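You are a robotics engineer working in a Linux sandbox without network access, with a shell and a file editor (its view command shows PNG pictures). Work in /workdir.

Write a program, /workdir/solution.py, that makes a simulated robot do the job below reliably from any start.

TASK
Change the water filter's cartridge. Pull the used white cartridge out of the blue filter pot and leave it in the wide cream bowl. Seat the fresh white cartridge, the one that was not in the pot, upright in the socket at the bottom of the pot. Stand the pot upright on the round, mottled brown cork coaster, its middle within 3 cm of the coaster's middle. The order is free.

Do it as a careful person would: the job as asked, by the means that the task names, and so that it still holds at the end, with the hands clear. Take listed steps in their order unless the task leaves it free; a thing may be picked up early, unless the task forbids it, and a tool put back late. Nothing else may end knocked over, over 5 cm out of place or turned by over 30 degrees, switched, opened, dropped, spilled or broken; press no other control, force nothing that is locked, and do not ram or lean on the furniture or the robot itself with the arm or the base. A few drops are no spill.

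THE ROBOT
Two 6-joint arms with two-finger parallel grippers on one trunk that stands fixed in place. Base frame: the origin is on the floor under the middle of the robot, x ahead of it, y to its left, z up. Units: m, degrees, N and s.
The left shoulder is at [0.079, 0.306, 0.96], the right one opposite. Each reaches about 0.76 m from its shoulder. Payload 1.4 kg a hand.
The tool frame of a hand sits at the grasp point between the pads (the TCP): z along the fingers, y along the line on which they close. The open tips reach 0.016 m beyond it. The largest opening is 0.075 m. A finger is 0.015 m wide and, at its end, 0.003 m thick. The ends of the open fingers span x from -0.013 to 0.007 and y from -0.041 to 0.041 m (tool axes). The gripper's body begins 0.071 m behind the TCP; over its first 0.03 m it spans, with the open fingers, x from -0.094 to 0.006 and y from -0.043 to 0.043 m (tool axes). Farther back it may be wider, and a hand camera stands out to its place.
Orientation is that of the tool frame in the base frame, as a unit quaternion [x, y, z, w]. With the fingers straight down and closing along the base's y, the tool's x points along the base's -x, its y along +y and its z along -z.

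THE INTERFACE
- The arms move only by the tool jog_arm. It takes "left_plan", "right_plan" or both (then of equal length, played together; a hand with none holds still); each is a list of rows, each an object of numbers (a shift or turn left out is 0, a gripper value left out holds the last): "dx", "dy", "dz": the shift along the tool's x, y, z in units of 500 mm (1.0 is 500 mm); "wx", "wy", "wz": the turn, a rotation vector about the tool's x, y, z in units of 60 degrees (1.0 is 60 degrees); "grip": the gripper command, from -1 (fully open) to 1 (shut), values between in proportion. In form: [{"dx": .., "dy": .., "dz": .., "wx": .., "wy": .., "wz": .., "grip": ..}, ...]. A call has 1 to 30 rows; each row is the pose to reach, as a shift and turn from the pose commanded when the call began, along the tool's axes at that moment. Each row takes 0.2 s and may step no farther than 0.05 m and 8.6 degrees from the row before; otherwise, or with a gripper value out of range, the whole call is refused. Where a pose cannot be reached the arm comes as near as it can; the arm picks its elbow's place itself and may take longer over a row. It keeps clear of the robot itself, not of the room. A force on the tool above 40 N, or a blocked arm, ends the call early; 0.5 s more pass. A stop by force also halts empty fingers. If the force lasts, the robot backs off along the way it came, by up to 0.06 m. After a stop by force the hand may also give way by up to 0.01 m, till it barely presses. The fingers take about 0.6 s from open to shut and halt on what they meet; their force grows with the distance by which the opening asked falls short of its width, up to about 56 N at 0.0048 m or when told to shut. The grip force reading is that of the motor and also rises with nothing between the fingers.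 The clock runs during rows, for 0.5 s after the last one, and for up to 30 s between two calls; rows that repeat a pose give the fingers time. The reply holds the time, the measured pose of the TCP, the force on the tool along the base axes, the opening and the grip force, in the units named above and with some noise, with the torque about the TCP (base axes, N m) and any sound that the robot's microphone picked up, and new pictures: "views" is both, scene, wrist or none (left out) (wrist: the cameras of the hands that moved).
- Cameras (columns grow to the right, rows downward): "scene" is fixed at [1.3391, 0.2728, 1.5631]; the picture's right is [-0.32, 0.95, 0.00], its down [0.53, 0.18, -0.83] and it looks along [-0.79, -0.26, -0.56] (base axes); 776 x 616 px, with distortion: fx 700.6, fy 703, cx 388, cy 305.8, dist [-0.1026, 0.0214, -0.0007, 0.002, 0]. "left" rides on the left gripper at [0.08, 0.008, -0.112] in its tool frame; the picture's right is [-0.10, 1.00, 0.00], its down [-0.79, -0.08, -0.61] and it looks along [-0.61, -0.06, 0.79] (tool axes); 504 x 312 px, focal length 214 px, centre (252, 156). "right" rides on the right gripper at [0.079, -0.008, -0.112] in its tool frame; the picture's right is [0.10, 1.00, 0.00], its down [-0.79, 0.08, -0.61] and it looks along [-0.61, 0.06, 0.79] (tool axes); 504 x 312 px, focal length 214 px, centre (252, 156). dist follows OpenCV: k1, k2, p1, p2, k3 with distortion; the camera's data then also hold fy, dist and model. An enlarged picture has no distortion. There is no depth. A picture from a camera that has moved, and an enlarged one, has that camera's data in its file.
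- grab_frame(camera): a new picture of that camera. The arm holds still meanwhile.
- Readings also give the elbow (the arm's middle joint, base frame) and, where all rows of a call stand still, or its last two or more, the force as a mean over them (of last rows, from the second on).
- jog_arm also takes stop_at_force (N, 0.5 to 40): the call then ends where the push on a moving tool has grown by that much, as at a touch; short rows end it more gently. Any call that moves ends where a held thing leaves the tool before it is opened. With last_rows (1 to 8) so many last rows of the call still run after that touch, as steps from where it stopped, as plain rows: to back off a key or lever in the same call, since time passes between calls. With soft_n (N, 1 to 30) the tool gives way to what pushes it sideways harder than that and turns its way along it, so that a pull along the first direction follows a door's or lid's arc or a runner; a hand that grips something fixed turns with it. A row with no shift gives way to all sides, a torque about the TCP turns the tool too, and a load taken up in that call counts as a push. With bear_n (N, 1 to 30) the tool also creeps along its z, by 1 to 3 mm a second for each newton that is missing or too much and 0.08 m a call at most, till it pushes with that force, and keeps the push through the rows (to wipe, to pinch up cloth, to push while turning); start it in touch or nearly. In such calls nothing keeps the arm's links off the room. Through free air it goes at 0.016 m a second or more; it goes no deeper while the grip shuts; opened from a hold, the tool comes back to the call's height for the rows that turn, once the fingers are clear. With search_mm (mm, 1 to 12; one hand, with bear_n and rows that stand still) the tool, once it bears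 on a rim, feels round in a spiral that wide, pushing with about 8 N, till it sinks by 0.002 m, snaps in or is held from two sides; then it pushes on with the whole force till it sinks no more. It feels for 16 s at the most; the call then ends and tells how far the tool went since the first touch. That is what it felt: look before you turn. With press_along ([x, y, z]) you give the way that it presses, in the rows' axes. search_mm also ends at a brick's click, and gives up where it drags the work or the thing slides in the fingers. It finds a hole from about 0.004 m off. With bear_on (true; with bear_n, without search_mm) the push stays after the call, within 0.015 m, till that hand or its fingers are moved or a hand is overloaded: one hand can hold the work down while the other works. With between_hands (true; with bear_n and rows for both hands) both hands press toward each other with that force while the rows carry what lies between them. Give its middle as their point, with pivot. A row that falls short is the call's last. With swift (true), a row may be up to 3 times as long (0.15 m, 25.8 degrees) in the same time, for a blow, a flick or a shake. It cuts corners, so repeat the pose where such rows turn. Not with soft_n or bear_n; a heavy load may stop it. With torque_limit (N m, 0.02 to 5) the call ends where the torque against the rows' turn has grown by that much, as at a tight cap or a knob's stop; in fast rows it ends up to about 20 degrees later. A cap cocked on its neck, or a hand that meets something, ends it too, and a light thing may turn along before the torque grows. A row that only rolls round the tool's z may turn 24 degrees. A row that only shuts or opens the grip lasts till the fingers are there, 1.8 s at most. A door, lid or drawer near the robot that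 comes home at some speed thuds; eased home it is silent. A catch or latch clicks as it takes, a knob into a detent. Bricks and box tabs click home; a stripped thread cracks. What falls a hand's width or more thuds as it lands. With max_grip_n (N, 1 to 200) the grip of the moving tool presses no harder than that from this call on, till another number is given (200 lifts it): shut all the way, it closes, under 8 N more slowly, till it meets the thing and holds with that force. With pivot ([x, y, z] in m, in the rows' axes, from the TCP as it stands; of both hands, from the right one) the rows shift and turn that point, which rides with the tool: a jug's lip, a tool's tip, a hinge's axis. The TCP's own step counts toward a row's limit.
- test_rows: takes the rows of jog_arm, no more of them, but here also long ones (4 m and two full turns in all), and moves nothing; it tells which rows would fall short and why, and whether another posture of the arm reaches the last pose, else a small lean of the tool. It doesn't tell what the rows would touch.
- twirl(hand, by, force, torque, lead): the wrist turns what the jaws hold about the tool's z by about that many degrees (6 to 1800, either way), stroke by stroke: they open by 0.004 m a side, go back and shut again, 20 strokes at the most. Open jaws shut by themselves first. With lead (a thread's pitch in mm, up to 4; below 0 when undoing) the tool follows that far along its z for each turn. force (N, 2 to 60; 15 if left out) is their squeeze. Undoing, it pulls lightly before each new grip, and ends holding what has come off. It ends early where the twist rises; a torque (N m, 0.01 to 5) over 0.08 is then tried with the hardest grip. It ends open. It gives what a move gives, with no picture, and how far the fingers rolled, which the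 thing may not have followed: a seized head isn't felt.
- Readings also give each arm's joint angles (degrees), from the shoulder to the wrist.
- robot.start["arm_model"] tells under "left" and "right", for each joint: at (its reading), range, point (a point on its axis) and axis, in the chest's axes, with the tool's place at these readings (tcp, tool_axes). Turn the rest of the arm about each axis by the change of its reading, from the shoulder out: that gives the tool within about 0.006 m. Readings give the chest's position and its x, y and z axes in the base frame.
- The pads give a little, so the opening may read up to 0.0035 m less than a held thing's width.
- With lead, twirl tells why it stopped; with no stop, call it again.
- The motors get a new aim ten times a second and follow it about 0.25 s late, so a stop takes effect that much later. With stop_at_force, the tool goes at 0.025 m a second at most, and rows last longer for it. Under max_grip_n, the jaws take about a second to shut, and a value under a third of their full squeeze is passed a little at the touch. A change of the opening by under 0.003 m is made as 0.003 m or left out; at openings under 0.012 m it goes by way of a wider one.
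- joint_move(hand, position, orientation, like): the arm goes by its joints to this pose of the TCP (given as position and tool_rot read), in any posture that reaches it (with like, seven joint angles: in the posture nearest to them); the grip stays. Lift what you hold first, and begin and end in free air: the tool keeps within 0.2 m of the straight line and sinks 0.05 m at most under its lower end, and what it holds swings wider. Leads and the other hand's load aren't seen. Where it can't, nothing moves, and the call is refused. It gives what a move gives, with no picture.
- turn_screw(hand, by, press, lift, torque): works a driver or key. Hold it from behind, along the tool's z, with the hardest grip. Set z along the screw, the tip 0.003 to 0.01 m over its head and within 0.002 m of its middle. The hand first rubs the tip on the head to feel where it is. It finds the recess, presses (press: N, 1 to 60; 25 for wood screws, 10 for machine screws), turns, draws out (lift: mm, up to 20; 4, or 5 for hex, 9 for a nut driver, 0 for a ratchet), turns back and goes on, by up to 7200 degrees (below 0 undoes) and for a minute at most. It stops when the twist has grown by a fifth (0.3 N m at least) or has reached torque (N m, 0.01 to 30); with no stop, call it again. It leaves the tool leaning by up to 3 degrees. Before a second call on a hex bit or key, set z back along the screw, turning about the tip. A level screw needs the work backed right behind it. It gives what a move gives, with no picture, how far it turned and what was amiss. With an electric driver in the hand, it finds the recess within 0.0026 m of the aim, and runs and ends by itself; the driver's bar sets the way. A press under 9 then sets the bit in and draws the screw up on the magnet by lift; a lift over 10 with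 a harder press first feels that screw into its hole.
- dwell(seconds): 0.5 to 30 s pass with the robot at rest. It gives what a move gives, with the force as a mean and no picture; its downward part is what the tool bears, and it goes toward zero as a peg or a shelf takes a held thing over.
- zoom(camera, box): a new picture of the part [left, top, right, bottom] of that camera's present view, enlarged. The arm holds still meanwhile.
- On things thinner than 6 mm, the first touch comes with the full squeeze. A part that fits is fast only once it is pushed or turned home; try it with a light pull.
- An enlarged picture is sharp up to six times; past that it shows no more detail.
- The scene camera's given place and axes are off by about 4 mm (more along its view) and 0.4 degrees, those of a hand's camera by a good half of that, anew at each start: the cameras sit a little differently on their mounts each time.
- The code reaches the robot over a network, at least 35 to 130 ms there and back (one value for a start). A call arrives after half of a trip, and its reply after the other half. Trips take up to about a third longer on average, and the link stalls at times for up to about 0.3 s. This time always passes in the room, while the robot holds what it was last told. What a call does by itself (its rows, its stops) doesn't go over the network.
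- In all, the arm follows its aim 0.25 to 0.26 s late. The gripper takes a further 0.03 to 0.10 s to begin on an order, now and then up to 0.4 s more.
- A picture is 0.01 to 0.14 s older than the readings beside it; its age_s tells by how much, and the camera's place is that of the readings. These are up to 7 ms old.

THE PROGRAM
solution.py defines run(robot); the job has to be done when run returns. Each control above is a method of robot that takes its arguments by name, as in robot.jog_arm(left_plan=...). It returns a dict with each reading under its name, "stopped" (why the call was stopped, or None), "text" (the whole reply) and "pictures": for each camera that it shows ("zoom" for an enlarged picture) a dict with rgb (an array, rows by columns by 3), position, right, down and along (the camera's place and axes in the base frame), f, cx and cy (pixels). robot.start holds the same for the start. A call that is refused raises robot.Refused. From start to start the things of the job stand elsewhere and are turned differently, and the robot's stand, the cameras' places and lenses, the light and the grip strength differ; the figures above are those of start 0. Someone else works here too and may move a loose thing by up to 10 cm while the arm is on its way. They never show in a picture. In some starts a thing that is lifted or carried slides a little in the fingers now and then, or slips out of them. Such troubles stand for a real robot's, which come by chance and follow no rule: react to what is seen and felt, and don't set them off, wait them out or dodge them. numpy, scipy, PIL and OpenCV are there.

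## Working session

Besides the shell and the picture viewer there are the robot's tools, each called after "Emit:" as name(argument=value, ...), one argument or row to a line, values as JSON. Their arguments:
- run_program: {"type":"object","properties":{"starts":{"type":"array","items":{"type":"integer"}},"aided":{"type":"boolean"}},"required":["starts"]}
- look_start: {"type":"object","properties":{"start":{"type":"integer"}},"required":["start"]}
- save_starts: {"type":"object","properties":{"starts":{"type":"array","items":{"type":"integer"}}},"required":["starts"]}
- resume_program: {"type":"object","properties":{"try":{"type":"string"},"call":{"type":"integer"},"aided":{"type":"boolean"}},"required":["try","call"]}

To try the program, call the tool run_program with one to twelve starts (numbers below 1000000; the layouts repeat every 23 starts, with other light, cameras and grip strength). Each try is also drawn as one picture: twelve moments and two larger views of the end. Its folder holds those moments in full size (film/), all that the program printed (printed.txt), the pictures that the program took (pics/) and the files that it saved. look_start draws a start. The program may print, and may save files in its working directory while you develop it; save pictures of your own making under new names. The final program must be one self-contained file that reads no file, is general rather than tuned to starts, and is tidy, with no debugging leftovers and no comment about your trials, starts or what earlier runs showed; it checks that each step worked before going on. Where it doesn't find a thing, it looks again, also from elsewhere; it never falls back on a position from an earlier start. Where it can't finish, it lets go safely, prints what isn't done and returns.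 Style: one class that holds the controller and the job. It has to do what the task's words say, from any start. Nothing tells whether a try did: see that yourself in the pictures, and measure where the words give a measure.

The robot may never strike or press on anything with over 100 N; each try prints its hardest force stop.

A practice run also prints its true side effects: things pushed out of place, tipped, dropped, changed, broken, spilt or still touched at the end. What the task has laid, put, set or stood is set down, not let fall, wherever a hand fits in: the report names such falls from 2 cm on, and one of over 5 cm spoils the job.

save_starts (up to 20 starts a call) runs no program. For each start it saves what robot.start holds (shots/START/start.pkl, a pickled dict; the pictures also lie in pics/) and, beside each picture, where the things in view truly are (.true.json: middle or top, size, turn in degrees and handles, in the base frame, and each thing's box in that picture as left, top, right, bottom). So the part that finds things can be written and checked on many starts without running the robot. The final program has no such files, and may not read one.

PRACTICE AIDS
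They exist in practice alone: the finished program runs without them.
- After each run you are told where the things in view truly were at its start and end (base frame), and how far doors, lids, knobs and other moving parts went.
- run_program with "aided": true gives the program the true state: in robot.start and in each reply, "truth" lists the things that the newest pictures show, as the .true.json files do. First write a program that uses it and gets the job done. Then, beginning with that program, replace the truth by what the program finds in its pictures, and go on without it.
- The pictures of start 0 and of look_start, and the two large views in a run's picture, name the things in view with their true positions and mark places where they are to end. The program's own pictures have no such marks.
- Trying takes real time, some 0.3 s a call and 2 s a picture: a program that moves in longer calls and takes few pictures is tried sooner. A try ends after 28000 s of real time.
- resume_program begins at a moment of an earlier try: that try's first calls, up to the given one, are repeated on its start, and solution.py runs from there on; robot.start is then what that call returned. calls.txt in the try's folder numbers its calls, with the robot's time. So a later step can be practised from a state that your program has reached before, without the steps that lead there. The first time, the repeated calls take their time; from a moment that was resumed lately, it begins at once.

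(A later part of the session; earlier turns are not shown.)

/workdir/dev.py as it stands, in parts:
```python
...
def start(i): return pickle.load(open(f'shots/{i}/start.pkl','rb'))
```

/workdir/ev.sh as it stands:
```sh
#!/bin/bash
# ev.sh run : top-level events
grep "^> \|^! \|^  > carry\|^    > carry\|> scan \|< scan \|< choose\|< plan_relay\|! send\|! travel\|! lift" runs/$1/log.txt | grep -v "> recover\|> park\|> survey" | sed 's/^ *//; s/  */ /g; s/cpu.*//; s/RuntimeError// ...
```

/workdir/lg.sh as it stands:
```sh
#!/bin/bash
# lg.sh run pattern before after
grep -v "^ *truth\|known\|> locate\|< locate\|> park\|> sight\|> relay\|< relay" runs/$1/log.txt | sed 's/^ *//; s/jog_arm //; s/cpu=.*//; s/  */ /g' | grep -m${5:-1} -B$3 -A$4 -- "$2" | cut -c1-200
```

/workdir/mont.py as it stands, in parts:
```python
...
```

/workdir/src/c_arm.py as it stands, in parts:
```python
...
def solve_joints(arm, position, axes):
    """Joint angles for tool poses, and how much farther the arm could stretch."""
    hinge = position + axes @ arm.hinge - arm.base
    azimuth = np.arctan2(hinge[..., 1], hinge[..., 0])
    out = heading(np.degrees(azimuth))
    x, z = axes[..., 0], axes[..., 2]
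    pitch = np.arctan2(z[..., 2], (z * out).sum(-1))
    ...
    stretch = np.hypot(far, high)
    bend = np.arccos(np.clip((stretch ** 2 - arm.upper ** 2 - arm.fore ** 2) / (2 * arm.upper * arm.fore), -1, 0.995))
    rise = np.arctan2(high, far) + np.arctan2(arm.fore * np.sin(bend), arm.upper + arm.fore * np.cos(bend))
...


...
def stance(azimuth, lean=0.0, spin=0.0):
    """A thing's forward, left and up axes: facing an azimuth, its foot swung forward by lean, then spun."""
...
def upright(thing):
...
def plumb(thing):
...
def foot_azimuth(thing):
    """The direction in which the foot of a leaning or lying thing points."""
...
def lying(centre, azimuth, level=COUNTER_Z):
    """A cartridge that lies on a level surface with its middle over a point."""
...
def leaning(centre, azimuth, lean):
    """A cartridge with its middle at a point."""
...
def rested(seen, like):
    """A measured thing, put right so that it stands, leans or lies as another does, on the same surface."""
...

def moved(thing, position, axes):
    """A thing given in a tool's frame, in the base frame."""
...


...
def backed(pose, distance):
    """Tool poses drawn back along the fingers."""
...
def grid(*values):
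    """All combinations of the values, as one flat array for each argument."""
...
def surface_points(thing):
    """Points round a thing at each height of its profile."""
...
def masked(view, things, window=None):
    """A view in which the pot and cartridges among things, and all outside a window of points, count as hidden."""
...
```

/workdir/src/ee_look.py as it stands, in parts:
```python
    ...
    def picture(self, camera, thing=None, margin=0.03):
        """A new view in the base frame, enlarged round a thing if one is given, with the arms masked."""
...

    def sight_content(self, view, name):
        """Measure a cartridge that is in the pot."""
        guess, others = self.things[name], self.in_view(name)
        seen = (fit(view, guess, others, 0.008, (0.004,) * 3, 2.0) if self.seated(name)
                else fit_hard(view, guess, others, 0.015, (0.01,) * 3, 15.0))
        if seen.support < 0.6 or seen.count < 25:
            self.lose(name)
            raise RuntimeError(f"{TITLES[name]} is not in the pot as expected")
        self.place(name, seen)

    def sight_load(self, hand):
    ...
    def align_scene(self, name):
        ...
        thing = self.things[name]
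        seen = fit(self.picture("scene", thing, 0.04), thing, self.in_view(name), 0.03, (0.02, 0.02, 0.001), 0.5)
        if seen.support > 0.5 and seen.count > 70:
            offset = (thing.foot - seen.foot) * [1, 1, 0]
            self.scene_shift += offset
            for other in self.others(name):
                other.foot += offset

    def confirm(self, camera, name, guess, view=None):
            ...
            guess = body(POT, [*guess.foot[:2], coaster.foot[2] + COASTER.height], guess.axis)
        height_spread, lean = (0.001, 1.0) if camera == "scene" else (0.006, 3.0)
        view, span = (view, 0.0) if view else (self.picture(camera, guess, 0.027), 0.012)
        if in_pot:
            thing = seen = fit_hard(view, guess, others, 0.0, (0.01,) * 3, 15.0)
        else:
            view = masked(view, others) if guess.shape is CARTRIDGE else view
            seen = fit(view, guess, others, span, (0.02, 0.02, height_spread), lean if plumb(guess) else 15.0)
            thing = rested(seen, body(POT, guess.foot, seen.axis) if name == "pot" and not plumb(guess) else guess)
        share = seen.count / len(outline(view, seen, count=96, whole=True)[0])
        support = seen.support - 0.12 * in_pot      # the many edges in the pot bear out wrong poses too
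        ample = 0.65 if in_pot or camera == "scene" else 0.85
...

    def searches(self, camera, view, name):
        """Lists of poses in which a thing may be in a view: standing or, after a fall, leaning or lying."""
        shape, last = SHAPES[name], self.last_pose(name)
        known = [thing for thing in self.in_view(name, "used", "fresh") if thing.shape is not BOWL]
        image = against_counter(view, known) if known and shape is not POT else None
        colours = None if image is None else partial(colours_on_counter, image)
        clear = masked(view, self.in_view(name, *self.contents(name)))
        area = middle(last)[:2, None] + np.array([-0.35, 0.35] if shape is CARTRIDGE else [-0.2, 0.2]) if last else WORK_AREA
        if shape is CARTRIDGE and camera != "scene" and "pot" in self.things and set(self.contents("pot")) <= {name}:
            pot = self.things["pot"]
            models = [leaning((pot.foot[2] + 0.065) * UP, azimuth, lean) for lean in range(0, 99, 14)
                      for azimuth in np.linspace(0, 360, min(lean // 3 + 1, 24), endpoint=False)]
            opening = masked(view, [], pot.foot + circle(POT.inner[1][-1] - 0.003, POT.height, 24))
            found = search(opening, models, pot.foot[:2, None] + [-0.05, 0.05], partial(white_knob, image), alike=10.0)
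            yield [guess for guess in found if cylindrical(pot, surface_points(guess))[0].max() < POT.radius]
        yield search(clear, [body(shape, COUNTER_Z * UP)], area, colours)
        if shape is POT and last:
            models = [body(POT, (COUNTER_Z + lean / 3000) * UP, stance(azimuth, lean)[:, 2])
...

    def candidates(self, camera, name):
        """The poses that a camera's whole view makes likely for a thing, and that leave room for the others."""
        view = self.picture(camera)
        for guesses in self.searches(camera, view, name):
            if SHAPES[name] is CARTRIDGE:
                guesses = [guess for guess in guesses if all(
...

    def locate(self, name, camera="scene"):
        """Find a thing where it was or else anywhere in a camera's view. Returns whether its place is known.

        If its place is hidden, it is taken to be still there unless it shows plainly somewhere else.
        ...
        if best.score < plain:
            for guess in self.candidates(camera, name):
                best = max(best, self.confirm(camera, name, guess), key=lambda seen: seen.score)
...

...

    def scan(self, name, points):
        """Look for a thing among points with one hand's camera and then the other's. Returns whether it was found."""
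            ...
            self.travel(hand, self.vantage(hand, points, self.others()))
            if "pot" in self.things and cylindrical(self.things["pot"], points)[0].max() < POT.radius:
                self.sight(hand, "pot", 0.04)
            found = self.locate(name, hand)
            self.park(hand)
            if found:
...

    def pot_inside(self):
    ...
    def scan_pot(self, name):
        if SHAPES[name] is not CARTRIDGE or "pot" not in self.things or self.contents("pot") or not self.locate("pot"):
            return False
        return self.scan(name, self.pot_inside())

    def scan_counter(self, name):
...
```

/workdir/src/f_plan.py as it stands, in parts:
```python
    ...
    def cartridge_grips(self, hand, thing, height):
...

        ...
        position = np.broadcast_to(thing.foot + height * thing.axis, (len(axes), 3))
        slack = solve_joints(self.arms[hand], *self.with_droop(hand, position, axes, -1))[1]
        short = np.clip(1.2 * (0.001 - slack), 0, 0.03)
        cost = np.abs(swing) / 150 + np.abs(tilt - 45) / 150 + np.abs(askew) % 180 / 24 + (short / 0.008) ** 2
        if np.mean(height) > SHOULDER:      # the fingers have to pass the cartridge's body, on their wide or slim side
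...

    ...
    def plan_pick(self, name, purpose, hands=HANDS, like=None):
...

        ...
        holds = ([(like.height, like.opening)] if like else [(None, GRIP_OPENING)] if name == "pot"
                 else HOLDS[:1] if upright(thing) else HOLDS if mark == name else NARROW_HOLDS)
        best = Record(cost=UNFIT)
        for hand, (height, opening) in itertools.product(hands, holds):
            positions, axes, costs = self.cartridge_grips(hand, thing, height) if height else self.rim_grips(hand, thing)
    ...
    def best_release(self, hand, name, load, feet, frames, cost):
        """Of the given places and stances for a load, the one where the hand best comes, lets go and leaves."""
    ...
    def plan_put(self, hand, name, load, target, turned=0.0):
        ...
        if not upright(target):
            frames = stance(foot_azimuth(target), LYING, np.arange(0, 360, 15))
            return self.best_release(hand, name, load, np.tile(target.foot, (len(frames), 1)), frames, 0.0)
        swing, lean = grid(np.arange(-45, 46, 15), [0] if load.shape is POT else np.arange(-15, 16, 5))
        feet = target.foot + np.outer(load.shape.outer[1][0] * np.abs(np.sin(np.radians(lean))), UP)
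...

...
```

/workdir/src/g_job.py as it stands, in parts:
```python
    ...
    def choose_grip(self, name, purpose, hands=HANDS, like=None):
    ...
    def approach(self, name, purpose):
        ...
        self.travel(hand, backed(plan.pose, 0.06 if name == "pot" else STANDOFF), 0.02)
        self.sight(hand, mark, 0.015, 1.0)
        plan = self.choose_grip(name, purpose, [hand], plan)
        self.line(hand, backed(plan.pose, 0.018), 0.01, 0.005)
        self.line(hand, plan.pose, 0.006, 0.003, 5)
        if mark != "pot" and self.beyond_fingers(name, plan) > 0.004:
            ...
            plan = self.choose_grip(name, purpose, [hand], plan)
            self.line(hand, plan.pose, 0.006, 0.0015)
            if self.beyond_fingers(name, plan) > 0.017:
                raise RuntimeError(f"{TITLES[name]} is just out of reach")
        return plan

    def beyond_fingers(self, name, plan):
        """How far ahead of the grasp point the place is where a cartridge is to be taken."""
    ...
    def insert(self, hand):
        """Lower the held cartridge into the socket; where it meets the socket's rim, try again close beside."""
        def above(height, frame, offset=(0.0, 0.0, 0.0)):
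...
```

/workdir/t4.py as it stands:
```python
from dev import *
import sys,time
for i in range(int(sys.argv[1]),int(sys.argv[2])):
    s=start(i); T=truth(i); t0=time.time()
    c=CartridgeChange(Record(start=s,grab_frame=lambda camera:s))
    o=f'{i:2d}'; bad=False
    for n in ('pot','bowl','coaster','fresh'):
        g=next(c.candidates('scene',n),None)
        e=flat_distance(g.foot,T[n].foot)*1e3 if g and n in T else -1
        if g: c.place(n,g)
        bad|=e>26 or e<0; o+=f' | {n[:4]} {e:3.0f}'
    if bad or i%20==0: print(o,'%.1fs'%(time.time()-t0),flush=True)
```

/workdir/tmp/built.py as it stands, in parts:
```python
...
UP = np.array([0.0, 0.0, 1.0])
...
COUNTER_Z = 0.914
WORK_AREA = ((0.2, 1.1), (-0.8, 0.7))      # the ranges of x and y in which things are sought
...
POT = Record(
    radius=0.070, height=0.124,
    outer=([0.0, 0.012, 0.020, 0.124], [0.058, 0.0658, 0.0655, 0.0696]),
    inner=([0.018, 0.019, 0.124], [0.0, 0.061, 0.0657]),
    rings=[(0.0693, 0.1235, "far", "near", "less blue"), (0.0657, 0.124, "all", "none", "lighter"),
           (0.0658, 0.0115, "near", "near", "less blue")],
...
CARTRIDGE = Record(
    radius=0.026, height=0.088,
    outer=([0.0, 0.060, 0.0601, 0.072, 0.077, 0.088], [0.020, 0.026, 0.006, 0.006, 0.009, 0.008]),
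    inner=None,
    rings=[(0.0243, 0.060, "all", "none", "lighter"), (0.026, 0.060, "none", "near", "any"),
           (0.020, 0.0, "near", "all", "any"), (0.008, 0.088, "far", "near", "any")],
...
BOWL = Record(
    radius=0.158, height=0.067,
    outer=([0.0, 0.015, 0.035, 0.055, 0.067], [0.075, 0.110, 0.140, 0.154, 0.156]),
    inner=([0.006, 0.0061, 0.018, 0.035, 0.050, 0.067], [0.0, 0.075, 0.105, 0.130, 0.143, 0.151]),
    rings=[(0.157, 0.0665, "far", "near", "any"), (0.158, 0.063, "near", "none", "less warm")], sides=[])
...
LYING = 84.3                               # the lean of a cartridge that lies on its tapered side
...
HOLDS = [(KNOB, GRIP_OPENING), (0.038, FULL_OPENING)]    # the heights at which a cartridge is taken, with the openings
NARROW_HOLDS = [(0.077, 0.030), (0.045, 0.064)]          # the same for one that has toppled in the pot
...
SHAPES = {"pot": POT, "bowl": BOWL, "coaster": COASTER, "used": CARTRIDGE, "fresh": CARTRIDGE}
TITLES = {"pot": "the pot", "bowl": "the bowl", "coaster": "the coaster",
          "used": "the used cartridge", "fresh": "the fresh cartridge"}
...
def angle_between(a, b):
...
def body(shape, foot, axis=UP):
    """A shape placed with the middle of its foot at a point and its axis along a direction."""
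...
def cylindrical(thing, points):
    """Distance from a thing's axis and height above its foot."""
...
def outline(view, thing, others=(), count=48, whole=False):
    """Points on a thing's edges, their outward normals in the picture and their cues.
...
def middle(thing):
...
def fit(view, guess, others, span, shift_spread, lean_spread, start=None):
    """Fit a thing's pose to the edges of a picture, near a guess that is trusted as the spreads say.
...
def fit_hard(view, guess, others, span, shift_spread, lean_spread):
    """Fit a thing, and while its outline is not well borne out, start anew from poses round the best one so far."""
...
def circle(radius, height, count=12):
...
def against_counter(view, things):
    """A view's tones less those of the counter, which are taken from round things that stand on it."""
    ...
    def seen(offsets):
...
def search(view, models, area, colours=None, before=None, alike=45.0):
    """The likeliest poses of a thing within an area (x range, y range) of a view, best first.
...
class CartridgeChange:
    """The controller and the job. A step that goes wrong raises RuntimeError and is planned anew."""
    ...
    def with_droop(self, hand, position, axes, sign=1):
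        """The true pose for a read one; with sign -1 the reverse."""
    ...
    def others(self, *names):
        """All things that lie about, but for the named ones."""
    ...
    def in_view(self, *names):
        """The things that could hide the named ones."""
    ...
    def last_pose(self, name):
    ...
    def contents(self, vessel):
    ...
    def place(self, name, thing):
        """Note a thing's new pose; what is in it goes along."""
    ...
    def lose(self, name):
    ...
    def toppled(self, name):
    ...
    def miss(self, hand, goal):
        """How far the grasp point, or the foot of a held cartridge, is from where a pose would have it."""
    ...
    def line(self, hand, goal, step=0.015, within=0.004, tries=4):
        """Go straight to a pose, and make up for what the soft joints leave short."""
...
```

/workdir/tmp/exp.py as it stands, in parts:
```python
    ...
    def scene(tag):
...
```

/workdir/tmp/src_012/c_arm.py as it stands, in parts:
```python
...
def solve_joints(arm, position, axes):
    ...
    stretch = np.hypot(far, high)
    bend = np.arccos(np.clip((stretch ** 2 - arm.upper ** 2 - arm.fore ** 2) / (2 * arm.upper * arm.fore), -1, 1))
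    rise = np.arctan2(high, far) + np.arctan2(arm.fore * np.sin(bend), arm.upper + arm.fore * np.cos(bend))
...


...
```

```bash
cd /workdir && cp -r src tmp/src_025 && cat tmp/e_far.py; ls runs/025_start38 | head -30; cat runs/025_start38/printed.txt | cut -c1-220; python3 mont.py tmp/m.png 3 520 runs/025_start38/scene_a.png runs/025_start38/scene_b.png runs/025_start38/scene_c.png
```

```text
LIMIT = 120
def run(robot):
    me = resumed(robot)
    T = body(CARTRIDGE, [0.808, -0.14, 0.914])
    me.things = {"fresh": body(CARTRIDGE, [0.8303, -0.1366, 0.914])}
    me.droop["right"] = Record(drop=-0.0116, twist=np.radians([-0.95, -3.4, 0]))
    def probe(tag):
        me.robot.dwell(seconds=1.0)
        me.reading = me.robot.dwell(seconds=0.5)
        me.sight("right", "fresh", 0.02, 1.0)
        t = me.things["fresh"]; p, a = me.pose("right"); k = in_tool_frame(t, p, a); d = me.droop["right"]
        print(tag, "q", me.reading["right_joint angles"], "p", me.reading["right_position"], "err", ((t.foot - T.foot) * 1000).round(1), "knob", ((k.foot + KNOB * k.axis) * 1000).round(1), round(d.drop * 1000, 1), np.degrees(d.twist).round(1))
    def scene(tag):
        v = me.picture("scene", T, 0.09)
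        im = np.ascontiguousarray(v.rgb[:, :, ::-1].astype(np.uint8))
        p, a = me.read_pose("right")
        for pt, col in [(p + a @ [-0.003, s * 0.0215, 0.016], (0, 0, 255)) for s in (-1, 1)] + [(T.foot + 0.088 * UP, (0, 255, 0))]:
            cv2.circle(im, tuple(int(x) for x in project(v, pt)), 3, col, -1)
        cv2.imwrite(f"scene_{tag}.png", im)
    try:
        probe("a"); scene("a")
        z = me.pose("right")[1][:, 2]
        for d in (0.01, 0.01, 0.02):
            me.shift("right", -d * z); probe("back")
        scene("b")
        me.shift("right", 0.038 * z); probe("fwd")
        for k in range(3):
            r = me.robot.jog_arm(right_plan=[{"dz": 0.004 / 0.5}] * 3); me.reading = r
            print(r["text"][:160].replace("\n", " ")); probe("push")
        scene("c")
    except Exception:
        print(_tb.format_exc()[-900:])
calls.txt
film
film.png
fit_001.jpg
fit_001.pkl
fit_002.jpg
fit_002.pkl
fit_003.jpg
fit_003.pkl
fit_004.jpg
fit_004.pkl
fit_005.jpg
fit_005.pkl
fit_006.jpg
fit_006.pkl
fit_007.jpg
fit_007.pkl
fit_008.jpg
fit_008.pkl
log.txt
pics
printed.txt
scene_a.png
scene_b.png
scene_c.png
solution.py
a q [11.8, 74.1, 0.0, 26.3, -8.3, 81.0, -34.8] p [0.8099, -0.1418, 1.0022] err [22.2  3.3  0. ] knob [16.4  8.7 20.4] -11.7 [-0.9 -3.4  0. ]
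back q [11.8, 66.6, 0.0, 40.2, -15.4, 80.8, -35.1] p [0.7992, -0.1441, 1.0096] err [15.3  0.7  0. ] knob [25.  13.1 23.3] -13.5 [-0.8 -3.5  0. ]
back q [11.7, 64.7, 0.0, 47.8, -18.4, 80.8, -35.1] p [0.7912, -0.1474, 0.9807] err [14.  -0.5  0. ] knob [-0.3 -5.7 31.2] -12.2 [-1.  -3.4  0. ]
back q [11.5, 57.8, 0.0, 60.3, -24.5, 80.7, -35.1] p [0.7723, -0.1528, 0.9865] err [13.2 -1.1  0. ] knob [ 6.  -3.5 50. ] -12.8 [-1.  -3.2  0. ]
fwd q [11.8, 72.5, 0.0, 28.8, -9.0, 80.8, -35.1] p [0.8078, -0.1417, 1.0048] err [17.3  2.1  0. ] knob [18.7 10.2 17.4] -12.1 [-1.  -3.3  0. ]
t: 236.9 left_position: [0.3061, 0.4168, 1.1412] left_tool_rot: [-0.201, 0.911, 0.072, 0.353] left_contact_force: [0.1, -0.6, 1.0] left_mean force: [1.2, 0.35, 
push q [11.9, 77.7, 0.0, 22.1, -5.8, 80.9, -35.1] p [0.8117, -0.1404, 0.9811] err [22.5  3.7  0. ] knob [-2.  -5.1 18.9] -10.6 [-1.1 -3.3  0. ]
t: 241.4 left_position: [0.306, 0.4168, 1.1412] left_tool_rot: [-0.202, 0.911, 0.073, 0.353] left_contact_force: [1.3, 0.0, 0.8] left_mean force: [0.88, -0.02, 
push q [11.9, 78.5, 0.0, 17.7, -3.6, 80.9, -35.1] p [0.8123, -0.1399, 0.9998] err [19.   3.1  0. ] knob [14.4  7.5 14.6] -12.1 [-1.1 -3.3  0. ]
t: 245.5 left_position: [0.306, 0.4167, 1.1412] left_tool_rot: [-0.202, 0.911, 0.073, 0.353] left_contact_force: [0.8, 0.0, 0.2] left_torque: [0.01, -0.06, -0.0
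push q [11.9, 78.5, 0.0, 17.6, -3.6, 80.9, -35.1] p [0.8123, -0.1398, 0.9999] err [18.8  2.9  0. ] knob [14.6  7.4 14.3] -12.1 [-1.  -3.2  0. ]
```

View /workdir/tmp/m.png

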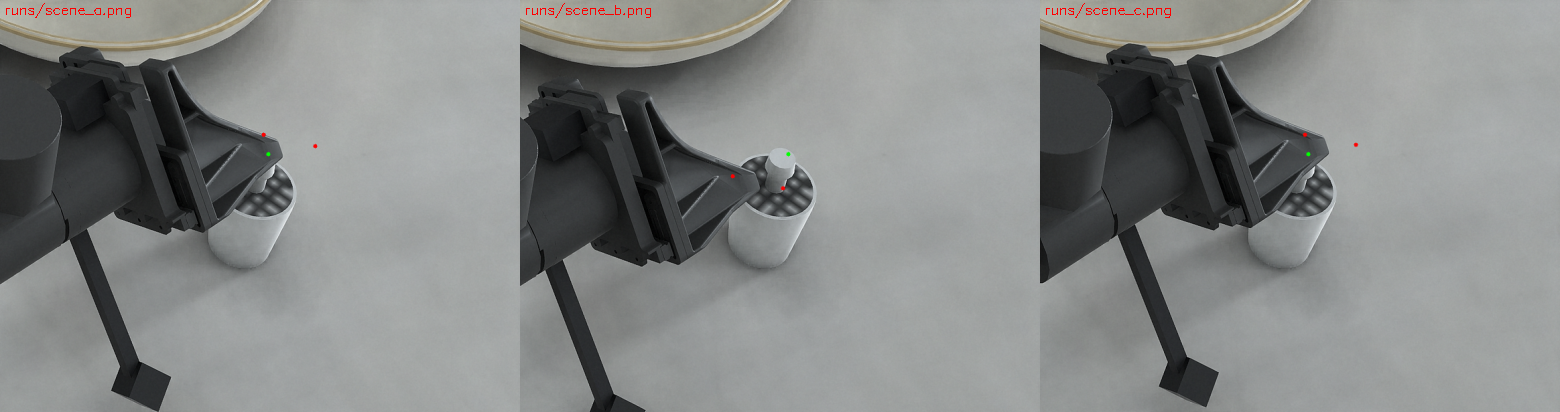

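```bash
cd /workdir && tail -22 runs/025_start38/calls.txt | cut -c1-200; grep -n "jog_arm" runs/025_start38/log.txt | tail -5 | cut -c1-220; ./lg.sh 024_start38 "just out of reach" 32 2 1 | cut -c1-170
```

```text
143 225.4 s jog_arm
144 227.1 s dwell
145 228.3 s dwell
146 228.4 s zoom
147 229.0 s zoom
148 232.4 s jog_arm
149 234.1 s dwell
150 235.2 s dwell
151 235.3 s zoom
152 236.9 s jog_arm
153 238.6 s dwell
154 239.7 s dwell
155 239.8 s zoom
156 241.4 s jog_arm
157 243.1 s dwell
158 244.2 s dwell
159 244.3 s zoom
160 245.5 s jog_arm
161 247.1 s dwell
162 248.2 s dwell
163 248.4 s zoom
164 248.9 s zoom
29:#13 jog_arm right n=6 t=225.4 p=[0.7723, -0.1526, 0.9864] F=[6.8, 1.9, -1.3] w=0.0402 g=0.1 
37:#18 jog_arm right n=14 t=232.4 p=[0.8079, -0.1417, 1.0052] F=[5.7, 1.5, 0.9] w=0.0402 g=0.0 
45:#22 jog_arm right n=3 t=236.9 p=[0.8114, -0.1406, 0.98] F=[11.1, 1.6, -2.3] w=0.0402 g=0.1 
53:#26 jog_arm right n=3 t=241.4 p=[0.8124, -0.1401, 0.9997] F=[-1.8, -0.5, 0.5] w=0.0402 g=0.1 
61:#30 jog_arm right n=3 t=245.5 p=[0.8123, -0.1399, 0.9998] F=[-1.1, -1.3, 0.3] w=0.0402 g=0.0  right hand out of reach, approached as far as the arm can: row 1 (row 1: the arm is stretched; short by 0.007 m and 0.0 deg
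> carry fresh f
> pick fresh f
> approach fresh f
> choose_grip fresh f
< choose_grip {cost=4.6313, hand=right, pose=([ 0.8062 -0.1394 1.0003] z=[ 0.9312 0.3618 -0.0436]), height=0.0820, opening=0.0400} 
> travel right ([ 0.6375 -0.2022 1.1103] z=[ 0.7854 0.3075 -0.5372])
#120 right n=17 t=189.9 p=[0.6352, -0.2057, 1.1075] F=[-3.2, -0.3, -1.0] w=0.0402 g=0.1 
fit[39] used d=[ 0.4349 0.6377 -3.7406] lean=1.3 sup=0.75 n=179
< sight view drop=-7.3 twist=[-0.9982 -4.4991 0. ] thing=<[ 0.8175 -0.1331 0.914 ] [0. 0. 1.]> 
> choose_grip fresh f ['right']
< choose_grip {cost=6.5162, hand=right, pose=([ 0.8075 -0.137 1. ] z=[0.9309 0.3652 0. ]), height=0.0820, opening=0.0400} 
> travel right ([ 0.7703 -0.1516 1. ] z=[0.9309 0.3652 0. ]) 0.0200
#122 right n=13 t=194.2 p=[0.7686, -0.1552, 0.9939] F=[-6.6, -2.3, 0.1] w=0.0402 g=0.1 
fit[40] used d=[ 4.2058 -3.9473 -5.0444] lean=0.7 sup=0.76 n=123
< sight view drop=-13.0 twist=[-0.9782 -3.7829 0. ] thing=<[ 0.8206 -0.1372 0.914 ] [0. 0. 1.]> 
> choose_grip fresh f ['right'] {cost=6.5162, hand=right, pose=([ 0.8075 -0.137 1. ] z=[0.9309 0.3652 0. ]), height=0.0820, opening=0.0400}
< choose_grip {cost=6.4849, hand=right, pose=([ 0.8105 -0.1411 1. ] z=[0.9331 0.3596 0. ]), height=0.0820, opening=0.0400} 
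#124 right n=7 t=197.1 p=[0.7946, -0.1451, 0.9922] F=[-4.6, -1.0, 1.3] w=0.0402 g=0.1 
#125 right n=2 t=198.1 p=[0.7944, -0.1458, 0.9916] F=[-1.6, -0.8, 2.3] w=0.0402 g=0.0 
#126 right n=16 t=202.0 p=[0.8117, -0.1415, 0.981] F=[8.5, 1.0, 1.2] w=0.0402 g=0.1 
#127 right n=8 t=204.2 p=[0.81, -0.1414, 0.9816] F=[1.1, 0.2, 0.2] w=0.0402 g=0.1 
#128 right n=7 t=206.2 p=[0.8097, -0.1412, 0.9803] F=[0.4, -0.6, -0.8] w=0.0402 g=0.1 
#129 right n=8 t=208.4 p=[0.8119, -0.1411, 0.9808] F=[8.7, 1.7, -0.9] w=0.0402 g=0.0 
#130 right n=8 t=210.7 p=[0.8098, -0.1419, 1.0021] F=[-9.0, -3.2, -0.8] w=0.0402 g=0.0 
fit[41] used d=[10.3489 0.7238 1.5849] lean=0.4 sup=0.86 n=113
< sight view drop=-11.6 twist=[-0.9496 -3.4009 0. ] thing=<[ 0.8303 -0.1366 0.914 ] [0. 0. 1.]> 
> choose_grip fresh f ['right'] {cost=6.4849, hand=right, pose=([ 0.8105 -0.1411 1. ] z=[0.9331 0.3596 0. ]), height=0.0820, opening=0.0400}
< choose_grip {cost=11.8268, hand=right, pose=([ 0.81 -0.1444 1. ] z=[0.9338 0.3579 0. ]), height=0.0820, opening=0.0400} 
#132 right n=11 t=214.3 p=[0.8096, -0.1432, 0.9934] F=[0.5, 0.2, 1.0] w=0.0402 g=0.1 
#133 right n=7 t=216.3 p=[0.8101, -0.1436, 0.9917] F=[0.2, 1.0, 1.4] w=0.0402 g=0.0 
#134 right n=7 t=218.4 p=[0.8097, -0.1438, 0.9808] F=[-2.4, -0.6, 0.9] w=0.0402 g=0.0 
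#135 right n=8 t=220.6 p=[0.8089, -0.1441, 0.9809] F=[-2.2, -0.6, -0.3] w=0.0402 g=0.1 
! approach: RuntimeError('the fresh cartridge is just out of reach')
! pick: RuntimeError('the fresh cartridge is just out of reach')
! carry: RuntimeError('the fresh cartridge is just out of reach')
```

```bash
cd /workdir && cat > tmp/ed1.py <<'EOF'
import sys; sys.path.insert(0,'tmp'); from sub import sub
sub('c_arm.py', '''def moved(thing, position, axes):''', '''def levelled(thing, eye, like):
    """A thing moved along the line of sight from an eye, till its middle is as high as that of another."""
    sight = middle(thing) - eye
    return body(thing.shape, thing.foot + sight * (middle(like) - middle(thing))[2] / sight[2], thing.axis)


def moved(thing, position, axes):''')
sub('c_arm.py', '''    bend = np.arccos(np.clip((stretch ** 2 - arm.upper ** 2 - arm.fore ** 2) / (2 * arm.upper * arm.fore), -1, 0.995))''',
 '''    bend = np.arccos(np.clip((stretch ** 2 - arm.upper ** 2 - arm.fore ** 2) / (2 * arm.upper * arm.fore), -1, 1))''')
# align
sub('ee_look.py', '''        seen = fit(self.picture("scene", thing, 0.04), thing, self.in_view(name), 0.03, (0.02, 0.02, 0.001), 0.5)
        if seen.support > 0.5 and seen.count > 70:
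            offset = (thing.foot - seen.foot) * [1, 1, 0]
            self.scene_shift += offset
            for other in self.others(name):
                other.foot += offset
''', '''        seen = fit_hard(self.picture("scene", thing, 0.04), thing, self.in_view(name), 0.03, (0.02,) * 3, 1.0)
        if seen.support > 0.6 and seen.count > 70:
            self.scene_shift = middle(thing) - middle(seen)
            for other in self.others(name):
                shifted = body(other.shape, other.foot + self.scene_shift, other.axis)
                other.foot = levelled(shifted, self.scene.eye + self.scene_shift, other).foot
''')
# confirm
sub('ee_look.py', '''        height_spread, lean = (0.001, 1.0) if camera == "scene" else (0.006, 3.0)
        view, span = (view, 0.0) if view else (self.picture(camera, guess, 0.027), 0.012)
''', '''        lean = 15.0 if not plumb(guess) else 1.0 if camera == "scene" else 3.0
        view, span = (view, 0.0) if view else (self.picture(camera, guess, 0.027), 0.012)
''')
sub('ee_look.py', '''            seen = fit(view, guess, others, span, (0.02, 0.02, height_spread), lean if plumb(guess) else 15.0)
            thing = rested(seen, body(POT, guess.foot, seen.axis) if name == "pot" and not plumb(guess) else guess)
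        share = seen.count / len(outline(view, seen, count=96, whole=True)[0])
''', '''            seen = fit(view, guess, others, span, (0.02, 0.02, 0.006), lean)
            like = body(POT, guess.foot, seen.axis) if name == "pot" and not plumb(guess) else guess
            thing = rested(levelled(seen, view.eye, guess) if camera == "scene" else seen, like)
        shown = min(seen.count, len(outline(view, guess, others, 96)[0]))
        share = shown / len(outline(view, seen, count=96, whole=True)[0])
''')
# searches split
sub('ee_look.py', '''    def searches(self, camera, view, name):
        """Lists of poses in which a thing may be in a view: standing or, after a fall, leaning or lying."""
        shape, last = SHAPES[name], self.last_pose(name)
        known = [thing for thing in self.in_view(name, "used", "fresh") if thing.shape is not BOWL]
        image = against_counter(view, known) if known and shape is not POT else None
        colours = None if image is None else partial(colours_on_counter, image)
        clear = masked(view, self.in_view(name, *self.contents(name)))
        area = middle(last)[:2, None] + np.array([-0.35, 0.35] if shape is CARTRIDGE else [-0.2, 0.2]) if last else WORK_AREA
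        if shape is CARTRIDGE and camera != "scene" and "pot" in self.things and set(self.contents("pot")) <= {name}:
            pot = self.things["pot"]
            models = [leaning((pot.foot[2] + 0.065) * UP, azimuth, lean) for lean in range(0, 99, 14)
                      for azimuth in np.linspace(0, 360, min(lean // 3 + 1, 24), endpoint=False)]
            opening = masked(view, [], pot.foot + circle(POT.inner[1][-1] - 0.003, POT.height, 24))
            found = search(opening, models, pot.foot[:2, None] + [-0.05, 0.05], partial(white_knob, image), alike=10.0)
            yield [guess for guess in found if cylindrical(pot, surface_points(guess))[0].max() < POT.radius]
        yield search(clear, [body(shape, COUNTER_Z * UP)], area, colours)
''', '''    def pot_searches(self, view):
        """Lists of poses in which a cartridge may stand or lean in the pot, in a view from above."""
        pot = self.things["pot"]
        models = [leaning((pot.foot[2] + 0.065) * UP, azimuth, lean) for lean in range(0, 99, 14)
                  for azimuth in np.linspace(0, 360, min(lean // 3 + 1, 24), endpoint=False)]
        opening = masked(view, [], pot.foot + circle(POT.inner[1][-1] - 0.003, POT.height, 24))
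        colours = partial(white_knob, against_counter(view, [pot]))
        found = search(opening, models, pot.foot[:2, None] + [-0.05, 0.05], colours, alike=10.0)
        yield [guess for guess in found if cylindrical(pot, surface_points(guess))[0].max() < POT.radius]

    def searches(self, camera, view, name):
        """Lists of poses in which a thing may be in a view: standing or, after a fall, leaning or lying."""
        shape, last = SHAPES[name], self.last_pose(name)
        known = [thing for thing in self.in_view(name, "used", "fresh") if thing.shape is not BOWL]
        colours = partial(colours_on_counter, against_counter(view, known)) if known and shape is not POT else None
        clear = masked(view, self.in_view(name, *self.contents(name)))
        radius = 0.35 if shape is CARTRIDGE else 0.2
        area = middle(last)[:2, None] + [-radius, radius] if last else WORK_AREA
        yield search(clear, [body(shape, COUNTER_Z * UP)], area, colours)
''')
sub('ee_look.py', '''    def candidates(self, camera, name):
        """The poses that a camera's whole view makes likely for a thing, and that leave room for the others."""
        view = self.picture(camera)
        for guesses in self.searches(camera, view, name):
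''', '''    def candidates(self, camera, name, in_pot=False):
        """The poses that a camera's whole view makes likely for a thing, and that leave room for the others."""
        view = self.picture(camera)
        for guesses in self.pot_searches(view) if in_pot else self.searches(camera, view, name):
''')
sub('ee_look.py', '''    def locate(self, name, camera="scene"):
        """Find a thing where it was or else anywhere in a camera's view. Returns whether its place is known.
''', '''    def locate(self, name, camera="scene", in_pot=False):
        """Find a thing where it was, or else anywhere in a camera's view or in the pot. Returns whether it is known.
''')
sub('ee_look.py', "for guess in self.candidates(camera, name):", "for guess in self.candidates(camera, name, in_pot):")
sub('ee_look.py', '''    def scan(self, name, points):''', '''    def scan(self, name, points, in_pot=False):''')
sub('ee_look.py', '''            if "pot" in self.things and cylindrical(self.things["pot"], points)[0].max() < POT.radius:
                self.sight(hand, "pot", 0.04)
            found = self.locate(name, hand)
''', '''            if in_pot:
                self.sight(hand, "pot", 0.04)
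            found = self.locate(name, hand, in_pot)
''')
sub('ee_look.py', '''        if SHAPES[name] is not CARTRIDGE or "pot" not in self.things or self.contents("pot") or not self.locate("pot"):
            return False
        return self.scan(name, self.pot_inside())
''', '''        """Look in the empty pot for a cartridge that has gone missing. Returns whether it is there."""
        possible = SHAPES[name] is CARTRIDGE and name in self.astray and "pot" in self.things
        return possible and not self.contents("pot") and self.locate("pot") and self.scan(name, self.pot_inside(), True)
''')
# sight_content
sub('ee_look.py', '''    def sight_content(self, view, name):
        """Measure a cartridge that is in the pot."""
''', '''    def sight_content(self, view, name, must_show=True):
        """Measure a cartridge that is in the pot."""
''')
sub('ee_look.py', '''        if seen.support < 0.6 or seen.count < 25:
            self.lose(name)
            raise RuntimeError(f"{TITLES[name]} is not in the pot as expected")
        self.place(name, seen)
''', '''        if seen.support > 0.6 and seen.count >= 25:
            self.place(name, seen)
        elif must_show:
            self.lose(name)
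            raise RuntimeError(f"{TITLES[name]} is not in the pot as expected")
''')
sub('g_job.py', '''        self.sight(hand, mark, 0.015, 1.0)
        plan = self.choose_grip(name, purpose, [hand], plan)
        self.line(hand, backed(plan.pose, 0.018), 0.01, 0.005)
''', '''        view = self.sight(hand, mark, 0.015, 1.0)
        if self.toppled(name):
            self.sight_content(view, name, must_show=False)
        plan = self.choose_grip(name, purpose, [hand], plan)
        self.line(hand, backed(plan.pose, 0.018), 0.01, 0.005)
        if self.toppled(name) and self.miss(hand, backed(plan.pose, 0.018)) > 0.008:
            raise RuntimeError(f"the fingers do not get at {TITLES[name]} in the pot")
''')
sub('g_job.py', '''            self.line(hand, plan.pose, 0.006, 0.0015)
            if self.beyond_fingers(name, plan) > 0.017:
''', '''            for within in (0.0015, 0.008):
                self.line(hand, plan.pose, 0.006, within)
            if self.beyond_fingers(name, plan) > 0.021:
''')
sub('f_plan.py', '''                 else HOLDS[:1] if upright(thing) else HOLDS if mark == name else NARROW_HOLDS)
''', '''                 else HOLDS[:1] if upright(thing) else HOLDS if mark == name
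                 else NARROW_HOLDS[:1] if angle_between(thing.axis, UP) < 70 else NARROW_HOLDS)
''')
sub('f_plan.py', '''        slack = solve_joints(self.arms[hand], *self.with_droop(hand, position, axes, -1))[1]
        short = np.clip(1.2 * (0.001 - slack), 0, 0.03)
''', '''        short = np.zeros(len(axes))
        for _ in range(3):
            pose = self.with_droop(hand, *backed((position, axes), short[:, None]), -1)
            short = np.clip(short + 0.001 - solve_joints(self.arms[hand], *pose)[1], 0, 0.03)
''')
sub('f_plan.py', '''            frames = stance(foot_azimuth(target), LYING, np.arange(0, 360, 15))
            return self.best_release(hand, name, load, np.tile(target.foot, (len(frames), 1)), frames, 0.0)
''', '''            lean, spin = grid([LYING, 55, 115], np.arange(0, 360, 15))
            frames = stance(foot_azimuth(target), lean, spin)
            lowest = (surface_points(body(CARTRIDGE, np.zeros(3))) @ frames[:, 2].T).min(0)
            feet = target.foot - np.outer(CARTRIDGE.outer[1][0] + lowest, UP)
            return self.best_release(hand, name, load, feet, frames, np.abs(lean - LYING) / 10)
''')
EOF
python3 tmp/ed1.py && ./build.sh && cat dev.py | head -30; python3 - <<'EOF'
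import sys; sys.path.insert(0,'/workdir')
from dev import *
c=CartridgeChange(Record(start=start(0)))
print(np.degrees(c.arms['right'].limits).round(1), c.arms['right'].base, c.arms['right'].upper, c.arms['right'].fore)
EOF
```

```text
1843 solution.py
import pickle,json,glob,copy
_src=''.join(open(_f).read() for _f in sorted(glob.glob('src/*.py')))
open('tmp/built.py','w').write(_src)
exec(compile(_src,'tmp/built.py','exec'))
from mont import mont
def draw(view,things,others=(),scale=1,txt=''):
    im=cv2.resize(view.rgb[:,:,::-1].astype(np.uint8),None,fx=scale,fy=scale,interpolation=cv2.INTER_CUBIC)
    for t in things:
        P,N,C=outline(view,t,[o for o in others if o is not t],96)
        for u in project(view,P): cv2.circle(im,tuple(int(x) for x in ((u+.5)*scale-.5)*16),16,(0,0,255),-1,cv2.LINE_AA,4)
    cv2.putText(im,txt,(5,20),0,0.6,(0,255,0),2)
    return im
def tbody(t):
    sh={'w':POT,'s':BOWL,'c':COASTER,'f':CARTRIDGE}[t['name'][0]]
    return body(sh,[*t['centre'][:2],t['foot_top_z'][0]])

def truth(i):
    T={}
    for t in json.load(open(f'shots/{i}/pics/000_scene.true.json'))['things']:
        if 'centre' not in t or t['name'][0] not in 'wscf': continue
        n={'w':'pot','s':'bowl','c':'coaster','f':'fresh'}[t['name'][0]]
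        T['used' if n=='fresh' and t['centre'][2]>0.97 else n]=tbody(t)
    return T
def start(i): return pickle.load(open(f'shots/{i}/start.pkl','rb'))
[[-148.   173. ]
 [ -28.   178. ]
 [ -11.7  161.3]
 [ -74.2  101.8]
 [ -88.    88. ]
 [-118.   118. ]] [ 0.06   -0.2999  0.9601] 0.26397054759953814 0.25228452191920137
```

```bash
cd /workdir && (OMP_NUM_THREADS=1 OPENBLAS_NUM_THREADS=1 timeout 570 python3 t4.py 0 40 > tmp/t4a.txt 2>&1 &) ; sleep 3; OMP_NUM_THREADS=1 OPENBLAS_NUM_THREADS=1 timeout 565 python3 t4.py 40 80 > tmp/t4b.txt 2>&1; cat tmp/t4a.txt tmp/t4b.txt
```

```text
 0 | pot   4 | bowl   6 | coas   6 | fres   4 4.0s
20 | pot  10 | bowl   7 | coas  11 | fres   8 3.5s
40 | pot   7 | bowl  14 | coas  10 | fres  11 3.6s
60 | pot   5 | bowl   6 | coas   6 | fres   6 3.6s
```

Emit:
run_program(
  starts=[38,15,4,61],
  aided=true,
)

```text
start 38: the program ran to its end; ended at 822 s after 492 calls; force stops 0; side effects: island bowl was pushed out of place; picture: runs/026_start38/film.png
truly, at the start (base frame, m): filter cartridge middle [0.531, -0.1, 0.978], turned -90.0 degrees; stoneware fruit bowl middle [0.807, 0.139, 0.948], turned -12.0 degrees; filter cartridge middle [0.808, -0.14, 0.958], turned 119.0 degrees; water filter pot middle [0.531, -0.1, 0.976], turned -90.0 degrees; cork coaster middle [0.502, 0.089, 0.917], turned -86.0 degrees
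truly, at the end (base frame, m): filter cartridge middle [0.737, 0.181, 0.945], turned -121.0 degrees; stoneware fruit bowl middle [0.752, 0.142, 0.948], turned -11.0 degrees; filter cartridge middle [0.818, -0.137, 0.958], turned 117.0 degrees; water filter pot middle [0.506, 0.089, 0.982], turned -34.0 degrees
truly, parts that move: island top drawer slides from 0 (shut) to 440 (open) mm: 0 at the start, 0 to 0 on the way, 0 at the end
Trouble: the pot slipped out of the fingers.
Trouble: the used cartridge is not in the pot as expected.
Trouble: the used cartridge is out of reach.
Trouble: the pot slipped out of the fingers.
Trouble: the fingers shut to 0.000 m, not on the fresh cartridge.
Trouble: the fresh cartridge is out of reach.
Trouble: the fresh cartridge is out of reach.
Trouble: the fresh cartridge is out of reach.
Trouble: the fresh cartridge is out of reach.
Trouble: the fresh cartridge is out of reach.
Trouble: the fresh cartridge is out of reach.
Trouble: the fresh cartridge is out of reach.
Not done: the fresh cartridge is not in the socket.

start 15: the program ran to its end; ended at 428 s after 269 calls; force stops 0; side effects: none; picture: runs/026_start15/film.png
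truly, at the start (base frame, m): filter cartridge middle [0.531, -0.1, 0.978], turned -90.0 degrees; stoneware fruit bowl middle [0.807, 0.139, 0.948], turned -12.0 degrees; filter cartridge middle [0.808, -0.14, 0.958], turned 119.0 degrees; water filter pot middle [0.531, -0.1, 0.976], turned -90.0 degrees; cork coaster middle [0.502, 0.089, 0.917], turned -86.0 degrees
truly, at the end (base frame, m): filter cartridge middle [0.751, 0.145, 0.964], turned -51.0 degrees; stoneware fruit bowl middle [0.807, 0.139, 0.948], turned -12.0 degrees; filter cartridge middle [0.815, -0.139, 0.958], turned 112.0 degrees; water filter pot middle [0.504, 0.092, 0.982], turned -62.0 degrees; cork coaster middle [0.502, 0.089, 0.917], turned -86.0 degrees
truly, parts that move: island top drawer slides from 0 (shut) to 440 (open) mm: 0 at the start, 0 to 0 on the way, 0 at the end
Trouble: the fresh cartridge is just out of reach.
Trouble: the fresh cartridge is just out of reach.
Trouble: the fingers shut to 0.000 m, not on the fresh cartridge.
Trouble: the fresh cartridge is just out of reach.
Trouble: the fresh cartridge is just out of reach.
Trouble: the fresh cartridge is just out of reach.
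Trouble: the fresh cartridge is just out of reach.
Trouble: the fresh cartridge is just out of reach.
Not done: the fresh cartridge is not in the socket.

start 4: the program ran to its end; ended at 245 s after 183 calls; force stops 0; side effects: none; picture: runs/026_start4/film.png
truly, at the start (base frame, m): filter cartridge middle [0.651, -0.057, 0.978], turned -45.0 degrees; stoneware fruit bowl middle [0.725, 0.325, 0.948], turned -127.0 degrees; filter cartridge middle [0.754, 0.01, 0.958], turned -97.0 degrees; water filter pot middle [0.651, -0.057, 0.976], turned -45.0 degrees; cork coaster middle [0.427, 0.078, 0.917], turned -103.0 degrees
truly, at the end (base frame, m): filter cartridge middle [0.683, 0.321, 0.964], turned 32.0 degrees; stoneware fruit bowl middle [0.725, 0.325, 0.948], turned -127.0 degrees; filter cartridge middle [0.429, 0.08, 0.984], turned -60.0 degrees; water filter pot middle [0.429, 0.081, 0.982], turned -4.0 degrees
truly, parts that move: island top drawer slides from 0 (shut) to 440 (open) mm: 0 at the start, 0 to 0 on the way, 0 at the end
Trouble: the fresh cartridge is out of reach.
The job is done.

start 61: the program ran to its end; ended at 493 s after 281 calls; force stops 0; side effects: none; picture: runs/026_start61/film.png
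truly, at the start (base frame, m): filter cartridge middle [0.531, -0.1, 0.978], turned -90.0 degrees; stoneware fruit bowl middle [0.807, 0.139, 0.948], turned -12.0 degrees; filter cartridge middle [0.808, -0.14, 0.958], turned 119.0 degrees; water filter pot middle [0.531, -0.1, 0.976], turned -90.0 degrees; cork coaster middle [0.502, 0.089, 0.917], turned -86.0 degrees
truly, at the end (base frame, m): filter cartridge middle [0.746, 0.144, 0.945], turned -92.0 degrees; stoneware fruit bowl middle [0.807, 0.139, 0.948], turned -12.0 degrees; filter cartridge middle [0.809, -0.14, 0.958], turned 119.0 degrees; water filter pot middle [0.502, 0.094, 0.982], turned -67.0 degrees
truly, parts that move: island top drawer slides from 0 (shut) to 440 (open) mm: 0 at the start, 0 to 0 on the way, 0 at the end
Trouble: the fresh cartridge is just out of reach.
Trouble: the fresh cartridge is just out of reach.
Trouble: the fresh cartridge is just out of reach.
Trouble: the fresh cartridge is just out of reach.
Trouble: the fresh cartridge is just out of reach.
Trouble: the fresh cartridge is just out of reach.
Trouble: the fresh cartridge is just out of reach.
Trouble: the fresh cartridge is just out of reach.
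Not done: the fresh cartridge is not in the socket.
```

```bash
cd /workdir && ./ev.sh 026_start38 110 | head -60; grep -n "truth stoneware" runs/026_start38/log.txt | awk '{print $1,$6,$7,$8}' | uniq -f1 | head
```

```text
> move_pot
> carry pot plan_coaster coaster
< choose_grip {cost=0.0905, hand=right, pose=([ 0.545 -0.1671 1.0265] z=[ 0.737 0.2089 -0.6428])
< choose_grip {cost=0.2429, hand=right, pose=([ 0.5574 -0.1628 1.028 ] z=[ 0.7884 0.2223 -0.5736])
< choose_grip {cost=0.2662, hand=right, pose=([ 0.5601 -0.1644 1.028 ] z=[ 0.7895 0.2185 -0.5736])
! travel: ('the pot slipped out of the fingers')
! move_pot: ('the pot slipped out of the fingers')
> move_pot
> carry pot plan_coaster coaster
< choose_grip {cost=0.2592, hand=right, pose=([ 0.5331 -0.0677 1.028 ] z=[ 0.7365 0.3586 -0.5736])
< choose_grip {cost=0.2647, hand=right, pose=([ 0.5765 -0.1954 1.028 ] z=[ 0.8023 0.1651 -0.5736])
< choose_grip {cost=0.2605, hand=right, pose=([ 0.5783 -0.1934 1.028 ] z=[ 0.8019 0.1671 -0.5736])
> discard_used
> carry used plan_bowl bowl
< choose_grip {cost=1.4439, hand=left, pose=([0.5069 0.0921 1.022 ] z=[ 0.6945 -0.3233 -0.6428])
! discard_used: ('the used cartridge is not in the pot as expected')
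> scan_pot used
> scan used points True
< scan True 
> discard_used
> carry pot f
< choose_grip {cost=0.1386, hand=left, pose=([0.5429 0.1475 1.031 ] z=[ 0.5394 -0.3496 -0.766 ])
< choose_grip {cost=0.1401, hand=left, pose=([0.5207 0.1525 1.031 ] z=[ 0.6704 -0.2249 -0.7071])
< choose_grip {cost=0.0091, hand=left, pose=([0.5214 0.1505 1.031 ] z=[ 0.6697 -0.227 -0.7071])
> scan_pot used
> scan used points True
< scan True 
> discard_used
> carry used plan_bowl bowl
< choose_grip {cost=1.9725, hand=left, pose=([0.5477 0.0657 1.007 ] z=[ 0.5182 -0.2459 -0.8192])
! discard_used: ('the used cartridge is out of reach')
> discard_used
> carry pot f
< choose_grip {cost=0.2088, hand=right, pose=([0.5315 0.0275 1.0325] z=[ 0.7245 0.2488 -0.6428])
< choose_grip {cost=0.2368, hand=right, pose=([0.5512 0.0298 1.034 ] z=[ 0.6849 0.4494 -0.5736])
< choose_grip {cost=0.2293, hand=right, pose=([0.5525 0.0302 1.034 ] z=[ 0.6853 0.4487 -0.5736])
> scan_pot used
> scan used points True
< scan True 
> discard_used
> carry used plan_bowl bowl
< choose_grip {cost=8.9095, hand=left, pose=([ 0.5652 -0.1262 1.0051] z=[ 0.6264 -0.5278 -0.5736])
< choose_grip {cost=7.5922, hand=left, pose=([ 0.5566 -0.1327 1.01 ] z=[ 0.8152 -0.3961 -0.4226])
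< choose_grip {cost=7.5292, hand=left, pose=([ 0.559 -0.1349 1.01 ] z=[ 0.8151 -0.3962 -0.4226])
> move_pot
> carry pot plan_coaster coaster
< choose_grip {cost=0.2454, hand=left, pose=([ 0.5761 -0.0509 1.028 ] z=[ 0.6848 -0.4495 -0.5736])
< choose_grip {cost=0.1825, hand=left, pose=([ 0.467 -0.1392 1.0265] z=[ 0.3446 -0.6841 -0.6428])
< choose_grip {cost=0.1911, hand=left, pose=([ 0.4679 -0.1427 1.0265] z=[ 0.3423 -0.6853 -0.6428])
! travel: ('the pot slipped out of the fingers')
! move_pot: ('the pot slipped out of the fingers')
> move_pot
> carry pot plan_coaster coaster
< choose_grip {cost=0.1156, hand=left, pose=([0.5274 0.0065 1.025 ] z=[ 0.5454 -0.3402 -0.766 ])
< choose_grip {cost=0.2105, hand=left, pose=([ 0.5111 -0.082 1.0265] z=[ 0.6983 -0.3149 -0.6428])
< choose_grip {cost=0.1895, hand=left, pose=([ 0.5108 -0.077 1.0265] z=[ 0.7001 -0.3109 -0.6428])
> seat_fresh
< plan_relay <[ 0.53 -0.1 0.914] [0. 0. 1.]> 
> carry fresh f
< choose_grip {cost=4.2901, hand=right, pose=([ 0.8071 -0.1397 1.0002] z=[ 0.9316 0.3608 -0.0436])
22: [0.807, 0.139, 0.948]
697: [0.752, 0.142, 0.948]
```

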